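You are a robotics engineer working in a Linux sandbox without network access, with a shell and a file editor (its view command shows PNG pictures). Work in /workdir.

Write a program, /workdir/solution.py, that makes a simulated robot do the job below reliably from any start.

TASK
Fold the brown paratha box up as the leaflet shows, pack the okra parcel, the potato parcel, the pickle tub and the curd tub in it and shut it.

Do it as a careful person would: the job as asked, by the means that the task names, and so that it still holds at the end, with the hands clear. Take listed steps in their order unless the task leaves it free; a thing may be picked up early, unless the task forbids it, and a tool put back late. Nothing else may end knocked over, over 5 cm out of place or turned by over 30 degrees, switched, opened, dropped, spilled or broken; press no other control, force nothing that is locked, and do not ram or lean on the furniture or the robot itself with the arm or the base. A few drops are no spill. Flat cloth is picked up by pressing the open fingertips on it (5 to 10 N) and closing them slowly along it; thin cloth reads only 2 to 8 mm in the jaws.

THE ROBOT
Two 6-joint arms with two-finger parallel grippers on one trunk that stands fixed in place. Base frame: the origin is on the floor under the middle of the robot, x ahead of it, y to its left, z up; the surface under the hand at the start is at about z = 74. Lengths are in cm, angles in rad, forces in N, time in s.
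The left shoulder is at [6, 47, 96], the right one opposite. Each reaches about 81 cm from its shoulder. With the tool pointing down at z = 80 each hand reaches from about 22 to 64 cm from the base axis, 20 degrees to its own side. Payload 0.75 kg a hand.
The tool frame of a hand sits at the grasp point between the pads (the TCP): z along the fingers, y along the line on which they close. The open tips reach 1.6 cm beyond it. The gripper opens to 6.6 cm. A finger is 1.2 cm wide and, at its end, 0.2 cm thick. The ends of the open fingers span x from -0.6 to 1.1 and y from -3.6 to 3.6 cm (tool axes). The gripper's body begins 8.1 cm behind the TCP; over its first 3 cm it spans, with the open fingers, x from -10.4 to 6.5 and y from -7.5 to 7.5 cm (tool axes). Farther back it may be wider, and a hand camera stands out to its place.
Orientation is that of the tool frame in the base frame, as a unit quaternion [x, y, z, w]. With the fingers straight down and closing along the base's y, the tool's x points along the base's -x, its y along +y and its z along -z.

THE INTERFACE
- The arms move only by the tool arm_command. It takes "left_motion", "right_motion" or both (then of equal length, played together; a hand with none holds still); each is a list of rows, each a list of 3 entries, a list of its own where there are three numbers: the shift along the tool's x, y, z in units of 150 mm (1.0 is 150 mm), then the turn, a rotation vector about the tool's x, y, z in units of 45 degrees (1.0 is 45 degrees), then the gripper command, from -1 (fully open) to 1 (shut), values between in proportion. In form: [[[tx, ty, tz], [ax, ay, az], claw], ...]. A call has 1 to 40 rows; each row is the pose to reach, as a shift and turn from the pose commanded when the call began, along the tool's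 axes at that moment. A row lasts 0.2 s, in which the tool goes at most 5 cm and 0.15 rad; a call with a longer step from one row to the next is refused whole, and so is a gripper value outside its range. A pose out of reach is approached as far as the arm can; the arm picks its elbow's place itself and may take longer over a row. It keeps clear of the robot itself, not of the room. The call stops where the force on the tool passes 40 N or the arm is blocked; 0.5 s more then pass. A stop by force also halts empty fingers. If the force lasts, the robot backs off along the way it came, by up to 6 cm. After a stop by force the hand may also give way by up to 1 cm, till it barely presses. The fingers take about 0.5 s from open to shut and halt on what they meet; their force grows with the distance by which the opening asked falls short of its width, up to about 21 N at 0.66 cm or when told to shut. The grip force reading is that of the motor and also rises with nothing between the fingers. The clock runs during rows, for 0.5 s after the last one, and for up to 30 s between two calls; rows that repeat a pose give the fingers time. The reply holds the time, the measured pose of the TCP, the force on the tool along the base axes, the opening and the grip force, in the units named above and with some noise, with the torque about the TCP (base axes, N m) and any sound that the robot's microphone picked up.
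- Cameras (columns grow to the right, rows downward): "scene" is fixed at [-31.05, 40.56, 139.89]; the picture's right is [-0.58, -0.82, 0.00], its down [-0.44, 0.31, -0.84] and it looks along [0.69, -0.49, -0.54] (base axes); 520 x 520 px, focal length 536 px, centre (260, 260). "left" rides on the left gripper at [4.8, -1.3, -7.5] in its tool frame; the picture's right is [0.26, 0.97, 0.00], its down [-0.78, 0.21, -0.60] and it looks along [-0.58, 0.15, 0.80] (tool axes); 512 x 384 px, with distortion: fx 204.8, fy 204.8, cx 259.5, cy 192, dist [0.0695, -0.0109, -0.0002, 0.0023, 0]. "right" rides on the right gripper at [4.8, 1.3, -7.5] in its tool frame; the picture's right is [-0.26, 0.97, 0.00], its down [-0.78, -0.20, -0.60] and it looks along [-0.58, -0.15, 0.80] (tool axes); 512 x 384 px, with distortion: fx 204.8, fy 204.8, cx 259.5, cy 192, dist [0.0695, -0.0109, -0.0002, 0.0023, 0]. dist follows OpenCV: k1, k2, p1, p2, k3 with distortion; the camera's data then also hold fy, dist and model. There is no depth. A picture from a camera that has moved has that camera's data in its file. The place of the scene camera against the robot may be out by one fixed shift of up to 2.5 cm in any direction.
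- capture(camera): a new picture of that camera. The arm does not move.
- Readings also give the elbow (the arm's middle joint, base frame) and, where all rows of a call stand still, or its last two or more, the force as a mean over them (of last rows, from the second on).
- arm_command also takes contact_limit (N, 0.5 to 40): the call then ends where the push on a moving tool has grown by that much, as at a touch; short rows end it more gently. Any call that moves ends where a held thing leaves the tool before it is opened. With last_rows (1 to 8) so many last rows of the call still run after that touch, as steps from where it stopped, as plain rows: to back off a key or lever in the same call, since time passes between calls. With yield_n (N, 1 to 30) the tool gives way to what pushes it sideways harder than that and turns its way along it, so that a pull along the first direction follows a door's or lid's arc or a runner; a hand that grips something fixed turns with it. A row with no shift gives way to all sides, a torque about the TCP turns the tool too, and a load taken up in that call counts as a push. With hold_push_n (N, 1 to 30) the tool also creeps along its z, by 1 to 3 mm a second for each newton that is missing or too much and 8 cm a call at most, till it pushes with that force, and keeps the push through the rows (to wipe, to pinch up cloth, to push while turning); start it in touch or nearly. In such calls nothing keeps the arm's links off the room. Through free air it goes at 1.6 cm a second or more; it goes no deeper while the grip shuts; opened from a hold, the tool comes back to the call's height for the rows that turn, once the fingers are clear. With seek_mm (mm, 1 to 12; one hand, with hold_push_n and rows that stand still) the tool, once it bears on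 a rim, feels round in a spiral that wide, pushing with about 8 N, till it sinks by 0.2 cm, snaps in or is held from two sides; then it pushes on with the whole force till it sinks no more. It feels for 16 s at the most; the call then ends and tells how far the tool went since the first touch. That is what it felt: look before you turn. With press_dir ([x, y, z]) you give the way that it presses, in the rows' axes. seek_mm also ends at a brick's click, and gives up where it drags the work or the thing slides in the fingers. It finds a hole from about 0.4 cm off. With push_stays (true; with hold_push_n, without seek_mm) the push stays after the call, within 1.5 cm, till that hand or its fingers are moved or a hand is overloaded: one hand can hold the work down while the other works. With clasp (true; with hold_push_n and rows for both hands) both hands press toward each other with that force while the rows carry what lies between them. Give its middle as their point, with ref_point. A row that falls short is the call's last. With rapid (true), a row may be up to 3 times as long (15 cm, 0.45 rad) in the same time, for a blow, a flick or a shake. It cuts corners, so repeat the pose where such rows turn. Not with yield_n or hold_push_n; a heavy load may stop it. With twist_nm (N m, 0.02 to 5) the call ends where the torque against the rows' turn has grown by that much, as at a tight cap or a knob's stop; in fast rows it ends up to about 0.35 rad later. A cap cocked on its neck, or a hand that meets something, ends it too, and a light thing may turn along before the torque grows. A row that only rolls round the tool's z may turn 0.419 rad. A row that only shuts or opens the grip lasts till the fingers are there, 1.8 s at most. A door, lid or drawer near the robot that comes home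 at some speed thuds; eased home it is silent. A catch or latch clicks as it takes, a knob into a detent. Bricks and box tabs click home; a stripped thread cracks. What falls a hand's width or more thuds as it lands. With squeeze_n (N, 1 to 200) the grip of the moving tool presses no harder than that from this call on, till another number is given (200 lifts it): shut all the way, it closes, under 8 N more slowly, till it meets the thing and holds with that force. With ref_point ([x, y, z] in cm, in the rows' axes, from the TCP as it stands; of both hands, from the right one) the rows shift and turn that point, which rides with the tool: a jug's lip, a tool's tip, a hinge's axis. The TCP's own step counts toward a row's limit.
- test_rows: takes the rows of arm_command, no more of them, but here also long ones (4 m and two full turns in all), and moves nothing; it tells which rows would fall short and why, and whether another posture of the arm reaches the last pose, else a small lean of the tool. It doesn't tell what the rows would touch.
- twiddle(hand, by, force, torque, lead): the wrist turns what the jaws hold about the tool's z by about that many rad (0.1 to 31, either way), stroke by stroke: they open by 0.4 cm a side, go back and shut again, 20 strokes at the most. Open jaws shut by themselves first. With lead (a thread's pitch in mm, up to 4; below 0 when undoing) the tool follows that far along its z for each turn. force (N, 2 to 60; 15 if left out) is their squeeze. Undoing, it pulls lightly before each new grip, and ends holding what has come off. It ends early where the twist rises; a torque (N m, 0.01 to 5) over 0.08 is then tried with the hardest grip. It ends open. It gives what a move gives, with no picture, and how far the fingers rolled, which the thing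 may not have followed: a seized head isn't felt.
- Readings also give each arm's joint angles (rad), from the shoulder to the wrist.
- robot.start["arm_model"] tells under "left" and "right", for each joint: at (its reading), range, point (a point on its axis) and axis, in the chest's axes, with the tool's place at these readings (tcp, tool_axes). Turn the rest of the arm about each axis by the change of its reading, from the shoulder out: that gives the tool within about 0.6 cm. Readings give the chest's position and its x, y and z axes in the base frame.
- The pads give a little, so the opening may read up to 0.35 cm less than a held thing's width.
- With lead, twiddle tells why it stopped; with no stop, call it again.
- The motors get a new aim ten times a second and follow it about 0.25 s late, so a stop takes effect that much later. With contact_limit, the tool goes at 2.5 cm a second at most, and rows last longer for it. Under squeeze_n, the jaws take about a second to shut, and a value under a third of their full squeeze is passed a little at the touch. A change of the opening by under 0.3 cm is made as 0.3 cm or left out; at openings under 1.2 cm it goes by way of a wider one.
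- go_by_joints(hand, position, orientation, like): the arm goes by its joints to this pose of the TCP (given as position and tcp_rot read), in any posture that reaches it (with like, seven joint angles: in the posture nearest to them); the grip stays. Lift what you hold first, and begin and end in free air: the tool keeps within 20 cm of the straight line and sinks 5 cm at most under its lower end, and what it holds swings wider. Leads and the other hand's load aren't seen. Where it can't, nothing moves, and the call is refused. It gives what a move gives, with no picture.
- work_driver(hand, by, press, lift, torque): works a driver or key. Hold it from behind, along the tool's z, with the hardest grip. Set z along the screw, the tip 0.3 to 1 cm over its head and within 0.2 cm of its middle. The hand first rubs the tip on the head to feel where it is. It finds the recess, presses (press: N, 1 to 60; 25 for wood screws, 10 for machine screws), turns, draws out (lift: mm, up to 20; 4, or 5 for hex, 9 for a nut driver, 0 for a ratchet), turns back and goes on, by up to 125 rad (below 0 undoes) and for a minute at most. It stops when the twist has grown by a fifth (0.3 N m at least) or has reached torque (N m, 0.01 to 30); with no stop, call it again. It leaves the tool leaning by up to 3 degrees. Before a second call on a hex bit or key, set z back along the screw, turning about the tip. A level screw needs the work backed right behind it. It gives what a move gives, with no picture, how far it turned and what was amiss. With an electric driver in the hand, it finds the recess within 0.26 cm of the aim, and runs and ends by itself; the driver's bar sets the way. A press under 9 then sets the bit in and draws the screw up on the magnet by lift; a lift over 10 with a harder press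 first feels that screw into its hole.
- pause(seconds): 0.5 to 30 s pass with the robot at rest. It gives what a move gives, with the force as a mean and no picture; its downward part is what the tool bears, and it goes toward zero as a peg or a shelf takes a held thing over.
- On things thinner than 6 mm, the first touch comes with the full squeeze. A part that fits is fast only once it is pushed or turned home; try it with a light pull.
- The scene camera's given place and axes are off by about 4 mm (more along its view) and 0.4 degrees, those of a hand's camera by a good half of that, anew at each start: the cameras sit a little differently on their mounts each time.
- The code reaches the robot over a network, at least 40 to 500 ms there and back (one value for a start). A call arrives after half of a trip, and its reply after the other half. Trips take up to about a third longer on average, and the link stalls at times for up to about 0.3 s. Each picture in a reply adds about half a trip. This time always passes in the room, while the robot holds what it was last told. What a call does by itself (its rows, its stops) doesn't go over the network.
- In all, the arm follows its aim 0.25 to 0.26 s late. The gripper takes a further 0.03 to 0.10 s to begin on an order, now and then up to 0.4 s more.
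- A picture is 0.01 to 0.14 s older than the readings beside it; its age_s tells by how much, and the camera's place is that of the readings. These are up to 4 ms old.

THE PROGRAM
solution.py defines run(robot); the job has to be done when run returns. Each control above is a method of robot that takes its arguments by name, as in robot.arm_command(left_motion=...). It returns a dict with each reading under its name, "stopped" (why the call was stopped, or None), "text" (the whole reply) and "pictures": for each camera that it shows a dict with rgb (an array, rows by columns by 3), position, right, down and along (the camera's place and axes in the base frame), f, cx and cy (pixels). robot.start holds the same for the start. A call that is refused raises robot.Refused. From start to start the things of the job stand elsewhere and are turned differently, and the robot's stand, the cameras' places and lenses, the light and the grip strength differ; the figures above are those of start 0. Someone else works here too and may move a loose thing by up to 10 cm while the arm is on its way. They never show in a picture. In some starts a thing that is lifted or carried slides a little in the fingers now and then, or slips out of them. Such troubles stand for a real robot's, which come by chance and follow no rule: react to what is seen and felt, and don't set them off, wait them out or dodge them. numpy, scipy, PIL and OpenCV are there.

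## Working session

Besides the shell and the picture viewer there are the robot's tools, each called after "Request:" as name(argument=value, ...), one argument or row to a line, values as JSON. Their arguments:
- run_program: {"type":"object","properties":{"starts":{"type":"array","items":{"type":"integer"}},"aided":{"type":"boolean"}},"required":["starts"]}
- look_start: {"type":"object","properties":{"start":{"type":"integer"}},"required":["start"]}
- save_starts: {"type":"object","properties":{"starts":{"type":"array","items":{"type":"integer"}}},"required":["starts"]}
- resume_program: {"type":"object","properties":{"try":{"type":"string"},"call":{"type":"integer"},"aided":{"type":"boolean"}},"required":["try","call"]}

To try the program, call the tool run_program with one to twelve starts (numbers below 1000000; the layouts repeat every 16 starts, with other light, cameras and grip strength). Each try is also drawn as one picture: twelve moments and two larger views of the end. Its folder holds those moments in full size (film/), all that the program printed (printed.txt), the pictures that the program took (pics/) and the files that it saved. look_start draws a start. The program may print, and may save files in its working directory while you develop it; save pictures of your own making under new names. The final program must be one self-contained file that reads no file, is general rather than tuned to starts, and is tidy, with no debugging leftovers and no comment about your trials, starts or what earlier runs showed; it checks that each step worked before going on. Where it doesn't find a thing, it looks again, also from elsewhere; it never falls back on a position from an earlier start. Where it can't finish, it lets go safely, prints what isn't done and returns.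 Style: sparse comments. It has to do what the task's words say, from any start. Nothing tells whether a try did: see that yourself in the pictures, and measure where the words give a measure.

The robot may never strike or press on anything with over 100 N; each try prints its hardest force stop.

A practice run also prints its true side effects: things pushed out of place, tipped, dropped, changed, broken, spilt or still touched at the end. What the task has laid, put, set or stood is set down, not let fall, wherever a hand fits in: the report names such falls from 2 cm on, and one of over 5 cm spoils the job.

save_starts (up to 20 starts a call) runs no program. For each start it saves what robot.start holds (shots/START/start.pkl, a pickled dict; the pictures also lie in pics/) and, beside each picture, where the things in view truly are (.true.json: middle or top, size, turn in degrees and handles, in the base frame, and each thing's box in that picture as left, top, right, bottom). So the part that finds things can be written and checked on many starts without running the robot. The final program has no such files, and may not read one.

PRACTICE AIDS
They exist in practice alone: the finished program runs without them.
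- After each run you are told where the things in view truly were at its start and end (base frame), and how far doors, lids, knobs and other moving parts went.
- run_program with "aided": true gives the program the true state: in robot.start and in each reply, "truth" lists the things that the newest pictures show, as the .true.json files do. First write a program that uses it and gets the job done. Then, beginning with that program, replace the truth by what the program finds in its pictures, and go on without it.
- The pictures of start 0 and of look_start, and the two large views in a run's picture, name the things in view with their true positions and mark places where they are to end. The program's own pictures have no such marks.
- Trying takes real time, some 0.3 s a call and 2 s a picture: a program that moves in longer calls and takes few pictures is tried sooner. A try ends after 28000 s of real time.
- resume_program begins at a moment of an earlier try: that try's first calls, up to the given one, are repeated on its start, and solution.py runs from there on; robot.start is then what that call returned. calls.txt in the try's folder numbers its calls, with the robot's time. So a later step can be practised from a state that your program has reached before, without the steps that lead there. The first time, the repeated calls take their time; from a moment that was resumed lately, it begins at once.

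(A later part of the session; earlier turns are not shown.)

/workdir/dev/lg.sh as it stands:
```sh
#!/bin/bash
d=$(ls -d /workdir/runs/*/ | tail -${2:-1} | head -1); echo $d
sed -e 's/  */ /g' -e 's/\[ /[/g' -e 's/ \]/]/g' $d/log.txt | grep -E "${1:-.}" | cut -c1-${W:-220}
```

```bash
cd /workdir; dev/lg.sh | sed 's/array//g'
```

```text
/workdir/runs/010_start1/
1 t2.0 l 7 at [24.84 30.2 105.16] err [-0.16 0.2 0.16] [-0.2 -0. -0.3] F [2.7 -2.8 0.8] gap 6.59 0.1 | [32.5, -30.1, 74.1] -174.0 0 
3 t6.8 r 19 at [44.53 -28.41 79.4] err [0.19 0.04 -0.03] [0.2 -0.2 0.6] F [-3.9 -1.7 0.7] gap 6.59 0.1 | [32.5, -30.1, 74.1] -174.0 0 
4 t7.7 r 1 at [44.53 -28.52 76.15] err [0.18 -0.06 0.01] [-0. -0.4 0.8] F [0.4 -0.5 1.] gap 6.59 0.2 | [32.5, -30.1, 74.1] -174.0 0 
5 t8.9 r 3 at [44.51 -28.56 75.6] err [0.16 -0.11 0.52] [0. -0.4 0.8] F [-7.9 -3.5 16.8] gap 6.59 0.0 | [32.5, -30.1, 74.1] -174.0 0 
 tips [([-0.83, 0.15]), ([5.76, -0.03])] [0.49 0.62 1.75 -0.1 0.79 -1.16]
6 t15.0 r 3 at [44.55 -28.53 75.61] err [0.21 -0.08 0.53] [0.1 -0.3 0.7] F [-7.1 -3.1 16.7] gap 6.11 3.8 | [32.8, -30.1, 74.1] -174.0 0 
 tips [([-0.54, 0.15]), ([5.56, -0.03])] [0.49 0.62 1.75 -0.1 0.79 -1.16]
7 t16.8 r 3 at [44.3 -28.37 76.12] err [0.15 0.1 0.56] [0.1 -0.8 0.] F [0.1 0.6 1.7] gap 5.06 0.9 | [33.3, -29.8, 74.1] -174.0 0 
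 tips [([0.06, 0.2]), ([5.06, 0.98])] [0.53 0.53 1.91 -0.23 0.55 -1.01]
8 t18.1 r 3 at [44.07 -28.36 76.38] err [0.2 0.14 0.49] [0.4 -0.5 0.1] F [-0.3 -1.9 8.7] gap 4.77 1.0 | [33.5, -29.7, 74.1] -175.0 0 
 tips [([0.24, 0.21]), ([4.81, 1.57])] [0.56 0.49 2.02 -0.41 0.37 -0.81]
9 t19.3 r 3 at [43.78 -28.39 76.61] err [0.25 0.15 0.45] [0.3 -0.4 -0.5] F [-1. -0.2 7.] gap 4.74 0.0 | [33.5, -29.7, 74.1] -175.0 0 
 tips [([0.28, 0.22]), ([4.59, 2.18])] [0.59 0.46 2.12 -0.93 0.24 -0.26]
10 t20.8 r 3 at [43.38 -28.4 76.85] err [0.21 0.17 0.46] [0.2 -0.8 -0.1] F [2.3 1.3 0.2] gap 4.74 0.1 | [33.5, -29.7, 74.1] -175.0 0 
 tips [([0.24, 0.27]), ([4.23, 2.84])] [0.64 0.45 2.23 -1.87 0.25 0.7]
11 t21.7 r 1 at [43.36 -28.54 77.07] err [-0.02 -0.14 -0.08] [-0.7 -0.1 0.3] F [2.2 1.8 -3.7] gap 4.74 0.0 | [33.5, -29.7, 74.1] -175.0 0 
12 t23.1 r 1 at [43.41 -28.61 77.41] err [0.03 -0.21 -0.04] [-0.6 -0.2 0.1] F [2.7 1.8 -3.1] gap 6.53 0.1 | [33.3, -29.7, 74.1] -174.0 0 
13 t24.1 r 2 at [43.38 -28.47 83.76] err [0. -0.07 -0.1] [-1. 0.1 0.6] F [1.5 -0.2 -2.3] gap 6.53 0.0 | [33.3, -29.7, 74.1] -174.0 0 
14 STATE [33.3, -29.7, 74.1] -174.0 0 {'left side': 0.5}
15 STATE [33.3, -29.7, 74.1] -174.0 0 {'left side': 0.5}
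16 t37.4 r 7 at [45.41 -28. 82.59] err [-0.18 0.01 0.04] [0.2 0.3 0.3] F [-4.7 -2.1 -0.4] gap 6.53 0.0 | [33.3, -29.7, 74.1] -174.0 0 
17 t38.5 r 2 at [45.6 -27.92 76.43] err [0.01 0.09 -0.12] [0.3 0.2 0.] F [0.6 0.8 0.8] gap 6.53 0.1 | [33.3, -29.7, 74.1] -174.0 0 
18 t39.8 r 3 at [45.67 -27.92 75.81] err [0.13 0.09 0.25] [-0.2 0. 0.] F [-0.6 -0.3 15.2] gap 6.59 1.4 | [33.3, -29.7, 74.1] -174.0 0 
19 t41.0 r 2 at [45.12 -27.95 75.89] err [0.31 0.14 0.31] [0.3 -0.8 -0.1] F [4.8 2.2 4.2] gap 5.31 0.1 | [33.5, -29.7, 74.1] -175.0 0 
 tips [([-0.2 , 0.17]), ([5.09, 0.52])] [0.51 0.59 1.79 -0.15 0.69 -1.09]
20 t42.0 r 2 at [44.92 -27.96 75.91] err [0.41 0.16 0.35] [0.3 -1.1 -0.1] F [6.2 1.8 2.3] gap 4.7 0.0 | [33.6, -29.7, 74.1] -175.0 0 
 tips [([-0.1, 0.2]), ([4.59, 0.54])] [0.52 0.58 1.81 -0.15 0.67 -1.08]
21 t43.1 r 2 at [44.72 -27.99 75.88] err [0.51 0.16 0.33] [0.1 -1.2 -0.1] F [7. 3.2 2.2] gap 4.13 0.1 | [33.6, -29.6, 74.1] -175.0 0 
 tips [([-0.01, 0.19]), ([4.11, 0.49])] [0.52 0.58 1.81 -0.16 0.67 -1.07]
22 t44.2 r 2 at [44.22 -28.05 75.86] err [0.5 0.15 0.33] [0.2 -1.2 -0.4] F [5.2 2.6 2.7] gap 3.14 0.0 | [33.6, -29.6, 74.1] -175.0 0 
 tips [([-0.02, 0.19]), ([3.11, 0.43])] [0.52 0.57 1.84 -0.16 0.66 -1.06]
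23 t45.2 r 2 at [43.76 -28.1 75.8] err [0.54 0.16 0.3] [0.4 -1.1 -0.1] F [5.8 3.1 1.4] gap 2.18 0.1 | [33.6, -29.6, 74.1] -175.0 0 
 tips [([-0.01, 0.17]), ([2.17, 0.33])] [0.53 0.56 1.85 -0.15 0.65 -1.07]
24 t46.3 r 2 at [43.35 -28.14 75.77] err [0.48 0.15 0.29] [0.3 -1. 0.3] F [5.9 2.6 2.] gap 1.28 0.0 | [33.7, -29.6, 74.1] -175.0 0 
 tips [([0.03, 0.18]), ([1.31, 0.27])] [0.53 0.56 1.87 -0.15 0.64 -1.07]
25 STATE [33.7, -29.6, 74.1] -175.0 0 {'left side': 0.5}
26 t47.6 r 1 at [43.5 -28.05 75.89] err [0.15 0.09 -0.18] [-0. -0.1 -0.] F [-0.6 -0.3 -3.4] gap 1.34 0.0 | [33.7, -29.6, 74.1] -175.0 0 
27 t48.9 r 1 at [43.3 -28.19 76.1] err [-0.05 -0.05 -0.28] [-0.7 0.3 -0.2] F [1. 0.5 -3.7] gap 6.5 0.1 | [33.6, -29.7, 74.1] -175.0 0 
28 t50.0 r 2 at [43.22 -28.01 82.57] err [-0.13 0.13 -0.2] [-0.3 0.5 0.7] F [0.5 -0.9 -3.4] gap 6.5 0.1 | [33.6, -29.7, 74.1] -175.0 0 
29 STATE [33.6, -29.7, 74.1] -175.0 0 {'left side': 0.5}
```

```bash
cd /workdir; cat dev/kin.py; cat dev/rig.py; cat dev/dbg.py
```

```text
import math

import cv2
import numpy as np
from scipy.ndimage import gaussian_filter1d, map_coordinates
from scipy.optimize import least_squares
from scipy.spatial.transform import Rotation

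HANDS = ("left", "right")
UP = np.array([0.0, 0.0, 1.0])
TABLE = 74.0
TIP = 1.6
FULL_GAP = 6.6


def vec(*v):
    return np.array(v, float)


def unit(v):
    v = np.asarray(v, float)
    return v / np.linalg.norm(v)


def rot(v):
    return cv2.Rodrigues(np.asarray(v, float).reshape(3, 1))[0]


def rotvec(R):
    return Rotation.from_matrix(R).as_rotvec()


def rot_z(a):
    c, s = math.cos(a), math.sin(a)
    return np.array([[c, -s, 0], [s, c, 0], [0, 0, 1.0]])


def rot_y(a):
    c, s = math.cos(a), math.sin(a)
    return np.array([[c, 0, s], [0, 1.0, 0], [-s, 0, c]])


def wrap(a):
    return (a + math.pi) % (2 * math.pi) - math.pi


def axes(z, y):
    """Tool orientation with the fingers along z, closing as nearly as possible along y."""
    z = unit(z)
    y = unit(np.asarray(y, float) - z * np.dot(y, z))
    return np.column_stack([np.cross(y, z), y, z])


DOWN = axes(-UP, (0, 1, 0))


class Arm:
    """Kinematics of one arm; `error` holds joint offsets, base turn and shift, camera turn and shift."""

    USED = [0, 1, 3, 4, 5, 6]

    def __init__(self, hand, start):
        model = start["arm_model"][hand]
        points = np.array(model["point"])
        self.sign = -1.0 if hand == "left" else 1.0
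        self.shoulder = points[1] + np.round(start["chest position"], 1)
        self.upper = np.linalg.norm(points[3] - points[1])
        self.fore = np.linalg.norm(points[5] - points[3])
        self.hand = np.linalg.norm(np.array(model["tcp"]) - points[5])
        elbow = points[3] - points[1]
        heading = self.sign * model["at"][0]
        reach = elbow[0] * math.cos(heading) + elbow[1] * math.sin(heading)
        self.crank = math.atan2(reach, elbow[2]) - model["at"][1]
        self.range = np.array(model["range"])[self.USED]
        self.error = np.zeros(18)

    def links(self, q):
        turn = rot_z(self.sign * q[0])
        elbow = self.shoulder + turn @ rot_y(q[1] + self.crank)[:, 2] * self.upper
        fore = turn @ rot_y(q[1] + q[2])
        wrist = elbow + fore[:, 2] * self.fore
        R = fore @ rot_z(self.sign * q[3]) @ rot_y(q[4]) @ rot_z(self.sign * q[5])
        return elbow, wrist, wrist + R[:, 2] * self.hand, R

    def forward(self, q):
        return self.links(q)[2:]

    def inverse(self, p, R, near=None):
        """Joint angles with the elbow up, and how far the pose lies beyond the reach."""
        d = p - R[:, 2] * self.hand - self.shoulder
        heading, flat, far = math.atan2(d[1], d[0]), math.hypot(d[0], d[1]), np.linalg.norm(d)
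        beyond = far - (self.upper + self.fore)
        far = min(far, self.upper + self.fore - 1e-6)
        slope = math.atan2(flat, d[2])
        inner = [math.acos(np.clip((a * a + far * far - b * b) / (2 * a * far), -1, 1))
                 for a, b in ((self.upper, self.fore), (self.fore, self.upper))]
        lift, fore = slope - inner[0] - self.crank, slope + inner[1]
        W = (rot_z(heading) @ rot_y(fore)).T @ R
        roll, bend = math.atan2(W[1, 2], W[0, 2]), math.acos(np.clip(W[2, 2], -1, 1))
        spin = math.atan2(W[2, 1], -W[2, 0])
        q = vec(self.sign * heading, lift, fore - lift, self.sign * roll, bend, self.sign * spin)
        if near is not None:
            flipped = np.r_[q[:3], q[3] + math.pi, -bend, q[5] + math.pi]
            options = [near + wrap(o - near) for o in (q, flipped)]
            q = min(options, key=lambda o: np.abs(o - near).sum())
        return q, beyond

    def true_pose(self, q, error=None):
        e = self.error if error is None else error
        p, R = self.forward(q + e[:6])
        base = rot(e[6:9])
        return self.shoulder + base @ (p - self.shoulder) + e[9:12], base @ R

    def joints_for(self, p, R, near=None):
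        e = self.error
        base = rot(e[6:9])
        q, beyond = self.inverse(self.shoulder + base.T @ (p - e[9:12] - self.shoulder), base.T @ R,
                                 None if near is None else near + e[:6])
        return q - e[:6], beyond

    def corrected(self, q, p, R, error=None):
        """The true place of a frame on the gripper that reads as (p, R) at joint angles q."""
        p0, R0 = self.forward(q)
        p1, R1 = self.true_pose(q, error)
        return p1 + R1 @ R0.T @ (p - p0), R1 @ R0.T @ R

    def camera(self, q, p, R, error=None):
        e = self.error if error is None else error
        p, R = self.corrected(q, p, R, e)
        return p + R @ e[15:18], R @ rot(e[12:15])


class Trouble(Exception):
    """A step of the job did not work."""


class Rig:
    """Moves the hands along paths given as true poses in the base frame."""

    FRICTION = np.array([0.004, 0.010, 0.008, 0.009, 0.011, 0.011])

    def __init__(self, robot):
        self.robot = robot
        self.reading = robot.start
        self.arms = {h: Arm(h, robot.start) for h in HANDS}
        self.aim = {h: self.read_pose(h) for h in HANDS}
        self.opening = {h: self.gap(h) for h in HANDS}
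        self.lead = {h: np.zeros(6) for h in HANDS}

    def joints(self, hand):
        return np.array(self.reading[hand + "_joint angles"])[Arm.USED]

    def read_pose(self, hand):
        return np.array(self.reading[hand + "_position"]), self.arms[hand].forward(self.joints(hand))[1]

    def pose(self, hand):
        return self.arms[hand].corrected(self.joints(hand), *self.read_pose(hand))

    def gap(self, hand):
        return self.reading[hand + "_finger_gap"]

    def force(self, hand):
        return np.array(self.reading[hand + "_ft_force"])

    def aim_joints(self, hand):
        return self.arms[hand].inverse(*self.aim[hand], self.joints(hand))[0] - self.lead[hand]

    def goal(self, hand):
        return self.arms[hand].true_pose(self.aim_joints(hand))

    def look(self, camera):
        picture = dict(self.robot.capture(camera=camera)["pictures"][camera])
        picture["camera"] = camera
        if camera in HANDS:
            picture["joints"], picture["gap"] = self.joints(camera), self.gap(camera)
        return picture

    def rows(self, hand, ways, step, turn):
        """Joint angles and openings, row by row, through (position, orientation[, opening]) waypoints."""
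        arm, q, gap = self.arms[hand], self.aim_joints(hand), self.opening[hand]
        p, R = self.goal(hand)
        out = []
        for way in ways:
            p1, R1 = np.asarray(way[0], float), way[1]
            gap1 = way[2] if len(way) > 2 else gap
            w = rotvec(R.T @ R1)
            n = max(1, math.ceil(max(np.linalg.norm(p1 - p) / step, np.linalg.norm(w) / turn) - 1e-6))
            for k in range(1, n + 1):
                q = arm.joints_for(p + (p1 - p) * k / n, R @ rot(w * k / n), q)[0]
                out.append((q, gap + (gap1 - gap) * k / n))
            p, R, gap = p1, R1, gap1
        return out

    def play(self, rows, lead=True, **options):
        n = max(len(r) for r in rows.values())
        for first in range(0, n, 40):
            motions, ends = {}, {}
            for hand, mine in rows.items():
                p0, R0 = self.aim[hand]
                last = self.aim_joints(hand)
                motions[hand + "_motion"] = []
                for k in range(first, min(n, first + 40)):
                    q, gap = mine[min(k, len(mine) - 1)]
                    self.lead[hand] = np.clip(self.lead[hand] + 2 * lead * (q - last), -self.FRICTION, self.FRICTION)
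                    last = q
                    p, R = ends[hand] = self.arms[hand].forward(q + self.lead[hand])
                    claw = 1.0 if gap <= 0 else float(np.clip((3.3 - gap) / 3.39, -1, 1))
                    motions[hand + "_motion"].append([(R0.T @ (p - p0) / 15).tolist(),
                                                      (rotvec(R0.T @ R) * 4 / math.pi).tolist(), claw])
                    self.opening[hand] = gap
            self.reading = self.robot.arm_command(**motions, **options)
            self.aim.update(ends)
            self.note(rows)
            short = [h for h in rows if self.reading["stopped"] or h + " hand out of reach" in self.reading["text"]]
            for hand in short:
                self.aim[hand], self.lead[hand] = self.read_pose(hand), np.zeros(6)
            if short:
                return False
        return True

    def note(self, rows):
        pass

    def move(self, hand, *ways, step=3.5, turn=0.09, **options):
        return self.play({hand: self.rows(hand, ways, step, turn)}, **options)

    def grip(self, hand, gap, **options):
        return self.play({hand: [(self.aim_joints(hand), gap)] * 3}, **options)

    def settle(self, hand, p, R, within=0.1, tries=3):
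        """Works off what friction and sag leave between the hand and its target."""
        target = self.arms[hand].joints_for(p, R, self.joints(hand))[0]
        for _ in range(tries):
            lack = np.clip(target - self.joints(hand), -0.02, 0.02)
            here, turned = self.pose(hand)
            if np.linalg.norm(here - p) + 10 * np.linalg.norm(rotvec(turned.T @ R)) < 2 * within:
                break
            self.play({hand: [(self.aim_joints(hand) + 0.8 * lack, self.opening[hand])]}, lead=False)


import pickle, os
np.set_printoptions(precision=2, suppress=True, linewidth=200)
_log = open("log.txt", "w", buffering=1)
def log(*a):
    print(*a, file=_log)
_STD = ("stops so far", "time", "left_", "right_", "left j", "right j", "chest")
class DRig(Rig):
    calls = 0
    def __init__(self, robot):
        self.truth = {}
        self.trace = []
        outer = self
        class Spy:
            start = robot.start
            Refused = robot.Refused
            def __getattr__(s, name):
                def call(**kw):
                    r = getattr(robot, name)(**kw)
                    outer.calls += 1
                    for t in r.get("truth") or []:
                        outer.truth[t["name"].replace("brown paratha box ", "")] = dict(t, call=outer.calls)
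                    return r
                return call
        for t in robot.start.get("truth") or []:
            self.truth[t["name"].replace("brown paratha box ", "")] = dict(t, call=0)
        super().__init__(Spy())
    def note(self, rows):
        extra = [l for l in self.reading["text"].split("\n") if not l.startswith(_STD)]
        for h in rows:
            p, R = self.pose(h); g, G = self.goal(h)
            log(self.calls, "t%.1f" % self.reading["time"], h[0], len(rows[h]), "at", p, "err", p - g, np.degrees(rotvec(R @ G.T)).round(1), "F", self.force(h), "gap", self.gap(h), self.reading[h + "_finger_force"], *extra, self.brief())
            self.trace.append((h, self.aim_joints(h), self.joints(h), np.array([r[0] for r in rows[h]]), self.force(h)))
    def look(self, camera, tag=None):
        pic = super().look(camera)
        pickle.dump(dict(pic=pic, truth=self.truth, error={h: a.error for h, a in self.arms.items()}, reading={k: v for k, v in self.reading.items() if k != "pictures"}), open("p%03d%s.pkl" % (self.calls, "_" + tag if tag else ""), "wb"))
        return pic
    def state(self, camera="scene", tag=None):
        self.look(camera, tag)
        b = self.truth["brown paratha box"]
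        log(self.calls, "STATE", tag or "", b["centre"], b["yaw"], b["tilt"], {k: t["now"] for k, t in self.truth.items() if "now" in t and abs(t["now"]) > 0.4 and t["call"] == self.calls})
    def brief(self):
        b = self.truth.get("brown paratha box")
        if not b: return ""
        short = lambda k: "".join(w[0] for w in k.split())
        return "| %s %s %s " % (b["centre"], b["yaw"], b["tilt"]) + " ".join("%s=%.0f" % (short(k), t["now"]) for k, t in sorted(self.truth.items()) if "now" in t and abs(t["now"]) > 0.9 and t["call"] == self.calls)
    def box(self):
        b = self.truth["brown paratha box"]
        return vec(*b["centre"][:2], TABLE), rot_z(math.radians(b["yaw"] + 180))
ERR1 = np.array([-0.03369, 0.01484, -0.00323, 0.11615, 0.01104, -0.08275, 0.0067, -0.0124, -0.00135, 0.23045, -0.63069, -0.01793, -0.00051, 0.0024, 0.00157, -0.02795, -0.09702, 0.36958])
```

```bash
cd /workdir; cat dev/e4.py; cat dev/mk.sh dev/lg.sh dev/mont.py; ls runs dev shots/1 shots/1/pics; cat shots/1/pics/*scene*.true.json | head -c 5000
```

```text
def tipped(point, R, y):
    return point - R @ vec(0.4, y, 1.55)
def run(robot):
    r = DRig(robot); h = "right"
    r.arms[h].error = ERR1
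    r.move("left", ((25, 30, 105), DOWN))
    r.look("scene")
    c, B = r.box()
    n = B[:, 0]; t = B[:, 1]
    H = c + 9.6 * n
    def R(a):  # a>0: hand leans inward, outer tip lifts
        return rot(np.cross(n, UP) * math.radians(a)) @ rot(n * 0.0) @ axes(-UP, -n)
    def inner(d, z, a, gap):
        return tipped(H - d * n + UP * z, R(a), gap / 2), R(a), gap
    def tips():
        p, S = r.pose(h); g = r.gap(h)
        log("     tips", [(B.T @ (p + S @ vec(.4, s * g / 2, 1.55) - H))[[0, 2]] for s in (1, -1)], r.joints(h))
    def away():
        nonlocal H
        p, S = r.pose(h)
        r.move(h, (p + UP * 0.3, S))
        r.move(h, (p + UP * 0.6, S, 6.6))
        r.move(h, (p + UP * 7, S))
        r.state(h)
        H = r.box()[0] + 9.6 * n
    lean = -2.0
    r.move(h, inner(1.0, 4, lean, 6.6))
    r.move(h, inner(1.0, 0.7, lean, 6.6))
    r.move(h, inner(1.0, -0.35, lean, 6.6), step=0.4); tips()
    r.grip(h, 5.7, squeeze_n=5); tips()
    for a in (8, 16, 24, 32):
        r.move(h, (*inner(0.3, -0.35, a, 5.4)[:2], 4.7 if a > 8 else 5.1), turn=0.06); tips()
    away()
    robot.pause(seconds=10)
    r.state(h)
    # push the flap with the inner tip on the base, hand upright
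    r.move(h, inner(0.5, 7, 0, 6.6))
    r.move(h, inner(0.5, 1, 0, 6.6))
    r.move(h, inner(0.5, -0.1, 2, 6.6), step=0.4)
    for g in (5.2, 4.6, 4.0, 3.0, 2.0, 1.3):
        r.move(h, inner(0.5, -0.1, 3, g), inner(0.5, -0.1, 3, g), squeeze_n=6); tips()
    r.state(h)
    away()
#!/bin/bash
cd /workdir/dev; cat "$@" > ../solution.py; python3 -m py_compile ../solution.py
#!/bin/bash
d=$(ls -d /workdir/runs/*/ | tail -${2:-1} | head -1); echo $d
sed -e 's/  */ /g' -e 's/\[ /[/g' -e 's/ \]/]/g' $d/log.txt | grep -E "${1:-.}" | cut -c1-${W:-220}
#!/usr/bin/env python3
"""mont.py out cols scale files... (png or pkl); env ROT=1 rotates hand pictures"""
import sys, cv2, pickle, os, numpy as np
out, cols, sc = sys.argv[1], int(sys.argv[2]), float(sys.argv[3])
ims=[]
for f in sys.argv[4:]:
    im = pickle.load(open(f,'rb'))['pic']['rgb'][:,:,::-1].copy() if f.endswith('.pkl') else cv2.imread(f)
    if os.environ.get('ROT') and im.shape[0]==384: im=im[::-1,::-1].copy()
    if os.environ.get('CROP'):
        x0,y0,x1,y1=map(int,os.environ['CROP'].split(','))
        im=im[y0:y1,x0:x1].copy()
    im=cv2.resize(im,None,fx=sc,fy=sc,interpolation=cv2.INTER_CUBIC if sc>1 else cv2.INTER_AREA)
    cv2.putText(im,os.path.basename(f)[:-4],(3,13),cv2.FONT_HERSHEY_SIMPLEX,0.45,(0,255,255),1)
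    ims.append(im)
h=max(i.shape[0] for i in ims); w=max(i.shape[1] for i in ims)
rows=(len(ims)+cols-1)//cols
W=np.zeros((rows*h,cols*w,3),np.uint8)
for k,i in enumerate(ims): W[k//cols*h:k//cols*h+i.shape[0],k%cols*w:k%cols*w+i.shape[1]]=i
cv2.imwrite(out,W)
dev:
base0.py
bundle.py
cal1.pkl
cal1.py
cal2.pkl
cal2.py
cal3.py
dbg.py
e1.py
e2.py
e3.py
e4.py
fing.py
geo.py
kin.py
lg.sh
mk.sh
mont.py
rig.py
t1.py

runs:
002_start4
003_start1
004_start1
005_start1
006_start1
007_start1
008_start1
009_start1
010_start1

shots/1:
pics
start.pkl

shots/1/pics:
000_left.json
000_left.png
000_left.true.json
000_right.json
000_right.png
000_right.true.json
000_scene.json
000_scene.png
000_scene.true.json
{"time_s": 0.0, "things": [{"name": "brown paratha box", "centre": [32.5, -30.1, 74.1], "size": [19.2, 19.9, 0.2], "yaw": -174.0, "tilt": 0, "foot_top_z": [74.0, 74.2], "box": [254, 252, 400, 344]}, {"name": "okra parcel", "centre": [46.1, 9.1, 75.6], "size": [4.4, 12.5, 2.4], "yaw": 133.0, "tilt": 0, "foot_top_z": [74.4, 76.8], "box": [64, 318, 141, 354]}, {"name": "brown paratha box inside", "top": [32.5, -30.2, 74.2], "size": [16.6, 16.6], "yaw": -174.0}, {"name": "potato parcel", "centre": [41.4, 14.1, 75.6], "size": [4.4, 12.5, 2.4], "yaw": 135.0, "tilt": 0, "foot_top_z": [74.4, 76.8], "box": [44, 347, 127, 385]}, {"name": "pickle tub", "centre": [37.4, 0.5, 75.8], "size": [5.0, 5.0, 2.8], "yaw": 134.0, "tilt": 0, "foot_top_z": [74.4, 77.2], "box": [155, 328, 185, 359]}, {"name": "curd tub", "centre": [32.4, 5.7, 75.8], "size": [5.0, 5.0, 2.8], "yaw": 134.0, "tilt": 0, "foot_top_z": [74.4, 77.2], "box": [140, 360, 172, 393]}, {"name": "brown paratha box left side", "centre": [44.7, -28.9, 74.1], "moves": "turns", "axis": [0.1, -0.99, 0.0], "pivot": [42.1, -29.1, 74.1], "now":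 0.0, "shut_open": [90.0, 0.0], "box": [239, 241, 325, 293]}, {"name": "brown paratha box front wall", "centre": [31.2, -17.6, 74.1], "moves": "turns", "axis": [0.99, 0.1, 0.0], "pivot": [31.5, -20.2, 74.1], "now": -0.0, "shut_open": [90.0, 0.0], "box": [233, 294, 319, 358]}, {"name": "brown paratha box left front ear", "centre": [43.3, -16.3, 74.1], "handles": [[42.0, -14.1, 74.1]], "moves": "turns", "axis": [0.99, 0.1, 0.0], "pivot": [43.7, -19.2, 74.1], "now": -0.0, "shut_open": [90.0, 0.0], "box": [218, 280, 254, 307]}, {"name": "brown paratha box wall top", "centre": [30.9, -14.8, 74.1], "moves": "turns", "axis": [0.99, 0.1, 0.0], "pivot": [31.0, -15.0, 74.1], "now": -0.0, "shut_open": [90.0, 0.0], "box": [233, 307, 295, 359]}, {"name": "brown paratha box inner wall", "centre": [30.6, -12.0, 74.1], "handles": [[30.5, -10.3, 74.1]], "moves": "turns", "axis": [0.99, 0.1, 0.0], "pivot": [30.9, -14.6, 74.1], "now": -0.0, "shut_open": [90.0, 0.0], "box": [211, 308, 293, 373]}, {"name": "brown paratha box back wall", "centre": [33.8, -42.6, 74.1], "moves": "turns", "axis": [-0.99, -0.1, 0.0], "pivot": [33.6, -40.0, 74.1], "now": -0.0, "shut_open": [90.0, 0.0], "box": [326, 242, 416, 298]}, {"name": "brown paratha box right side", "centre": [20.4, -31.4, 74.1], "moves": "turns", "axis": [-0.1, 0.99, 0.0], "pivot": [23.0, -31.1, 74.1], "now": 0.0, "shut_open": [90.0, 0.0]}, {"name": "brown paratha box left back ear", "centre": [45.9, -41.3, 74.1], "handles": [[45.1, -43.5, 74.1]], "moves": "turns", "axis": [-0.99, -0.1, 0.0], "pivot": [45.7, -38.5, 74.1], "now": 0.0, "shut_open": [90.0, 0.0], "box": [309, 233, 342, 251]}, {"name": "order tray", "centre": [40.3, 8.3, 74.6], "size": [15.0, 25.0, 1.3], "yaw": 134.0, "tilt": 0, "foot_top_z": [74.0, 75.3], "box": [34, 316, 204,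 407]}, {"name": "leaflet", "centre": [65.2, -33.4, 87.3], "size": [42.0, 19.3, 26.5], "yaw": -88.0, "tilt": 0, "foot_top_z": [74.0, 100.5], "box": [143, 75, 340, 268]}]}
```

View /workdir/shots/1/pics/000_scene.png

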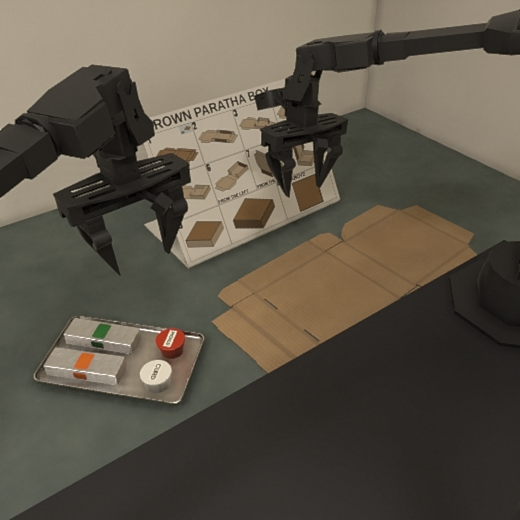

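View /workdir/start0/pics/000_scene.png

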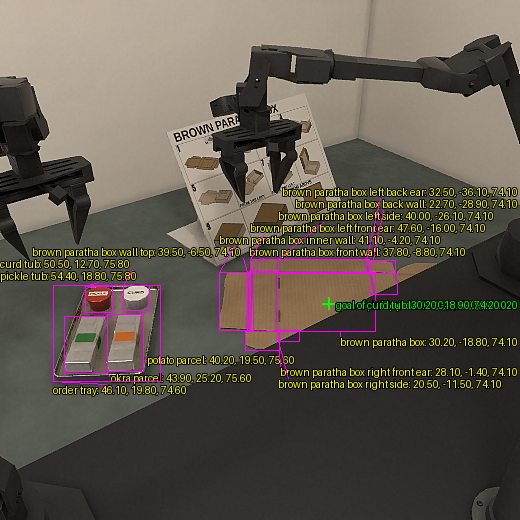

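```bash
cd /workdir; ls v; python3 - <<'E'
import json,numpy as np
for i in range(16):
    t={x['name']:x for x in json.load(open(f'shots/{i}/pics/000_scene.true.json'))['things']}
    for c in ('left','right'):
        for x in json.load(open(f'shots/{i}/pics/000_{c}.true.json'))['things']: t.setdefault(x['name'],x)
    b=t.get('brown paratha box'); tr=t.get('order tray'); l=t.get('leaflet')
    print(i, b and (b['centre'][:2], b['yaw']%360), tr and (tr['centre'][:2], tr['yaw']), l and (l['centre'][:2], l['yaw']), [k for k in t if not k.startswith('brown') and k not in ('okra parcel','potato parcel','pickle tub','curd tub','order tray','leaflet')])
E
```

```text
leaf13.png
leaf6.png
m.png
m2.png
scenes0.png
scenes1.png
scenes2.png
scenes3.png
0 ([30.2, -18.8], 143.0) ([46.1, 19.8], -123.0) None []
1 ([32.5, -30.1], 186.0) ([40.3, 8.3], 134.0) ([65.2, -33.4], -88.0) []
2 ([34.7, -37.1], 183.0) ([38.9, 3.9], 100.0) None []
3 ([36.4, -29.6], 194.0) ([38.1, 7.3], 25.0) None []
4 ([43.6, -25.6], 175.0) ([58.4, 12.2], 149.0) None []
5 ([49.7, -27.2], 189.0) ([52.2, 8.6], 137.0) None []
6 ([38.6, -13.0], 173.0) ([45.5, 25.0], -137.0) None []
7 ([33.8, -26.0], 155.0) ([45.2, 10.5], 180.0) None []
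8 ([42.5, -11.5], 164.0) ([51.7, 18.7], 147.0) None []
9 ([27.0, -28.3], 167.0) ([45.6, 9.0], 111.0) ([64.8, -31.6], -88.0) []
10 ([33.2, -27.6], 152.0) ([45.5, 11.6], -101.0) ([64.9, -34.0], -104.0) []
11 ([41.9, -17.5], 181.0) None None []
12 ([27.9, -9.9], 164.0) ([36.5, 23.4], 85.0) None []
13 ([39.3, -15.7], 190.0) ([40.0, 17.8], -8.0) None []
14 ([33.2, -23.1], 188.0) ([45.9, 13.9], -86.0) None []
15 ([35.1, -20.5], 185.0) ([44.0, 18.5], 97.0) None []
```

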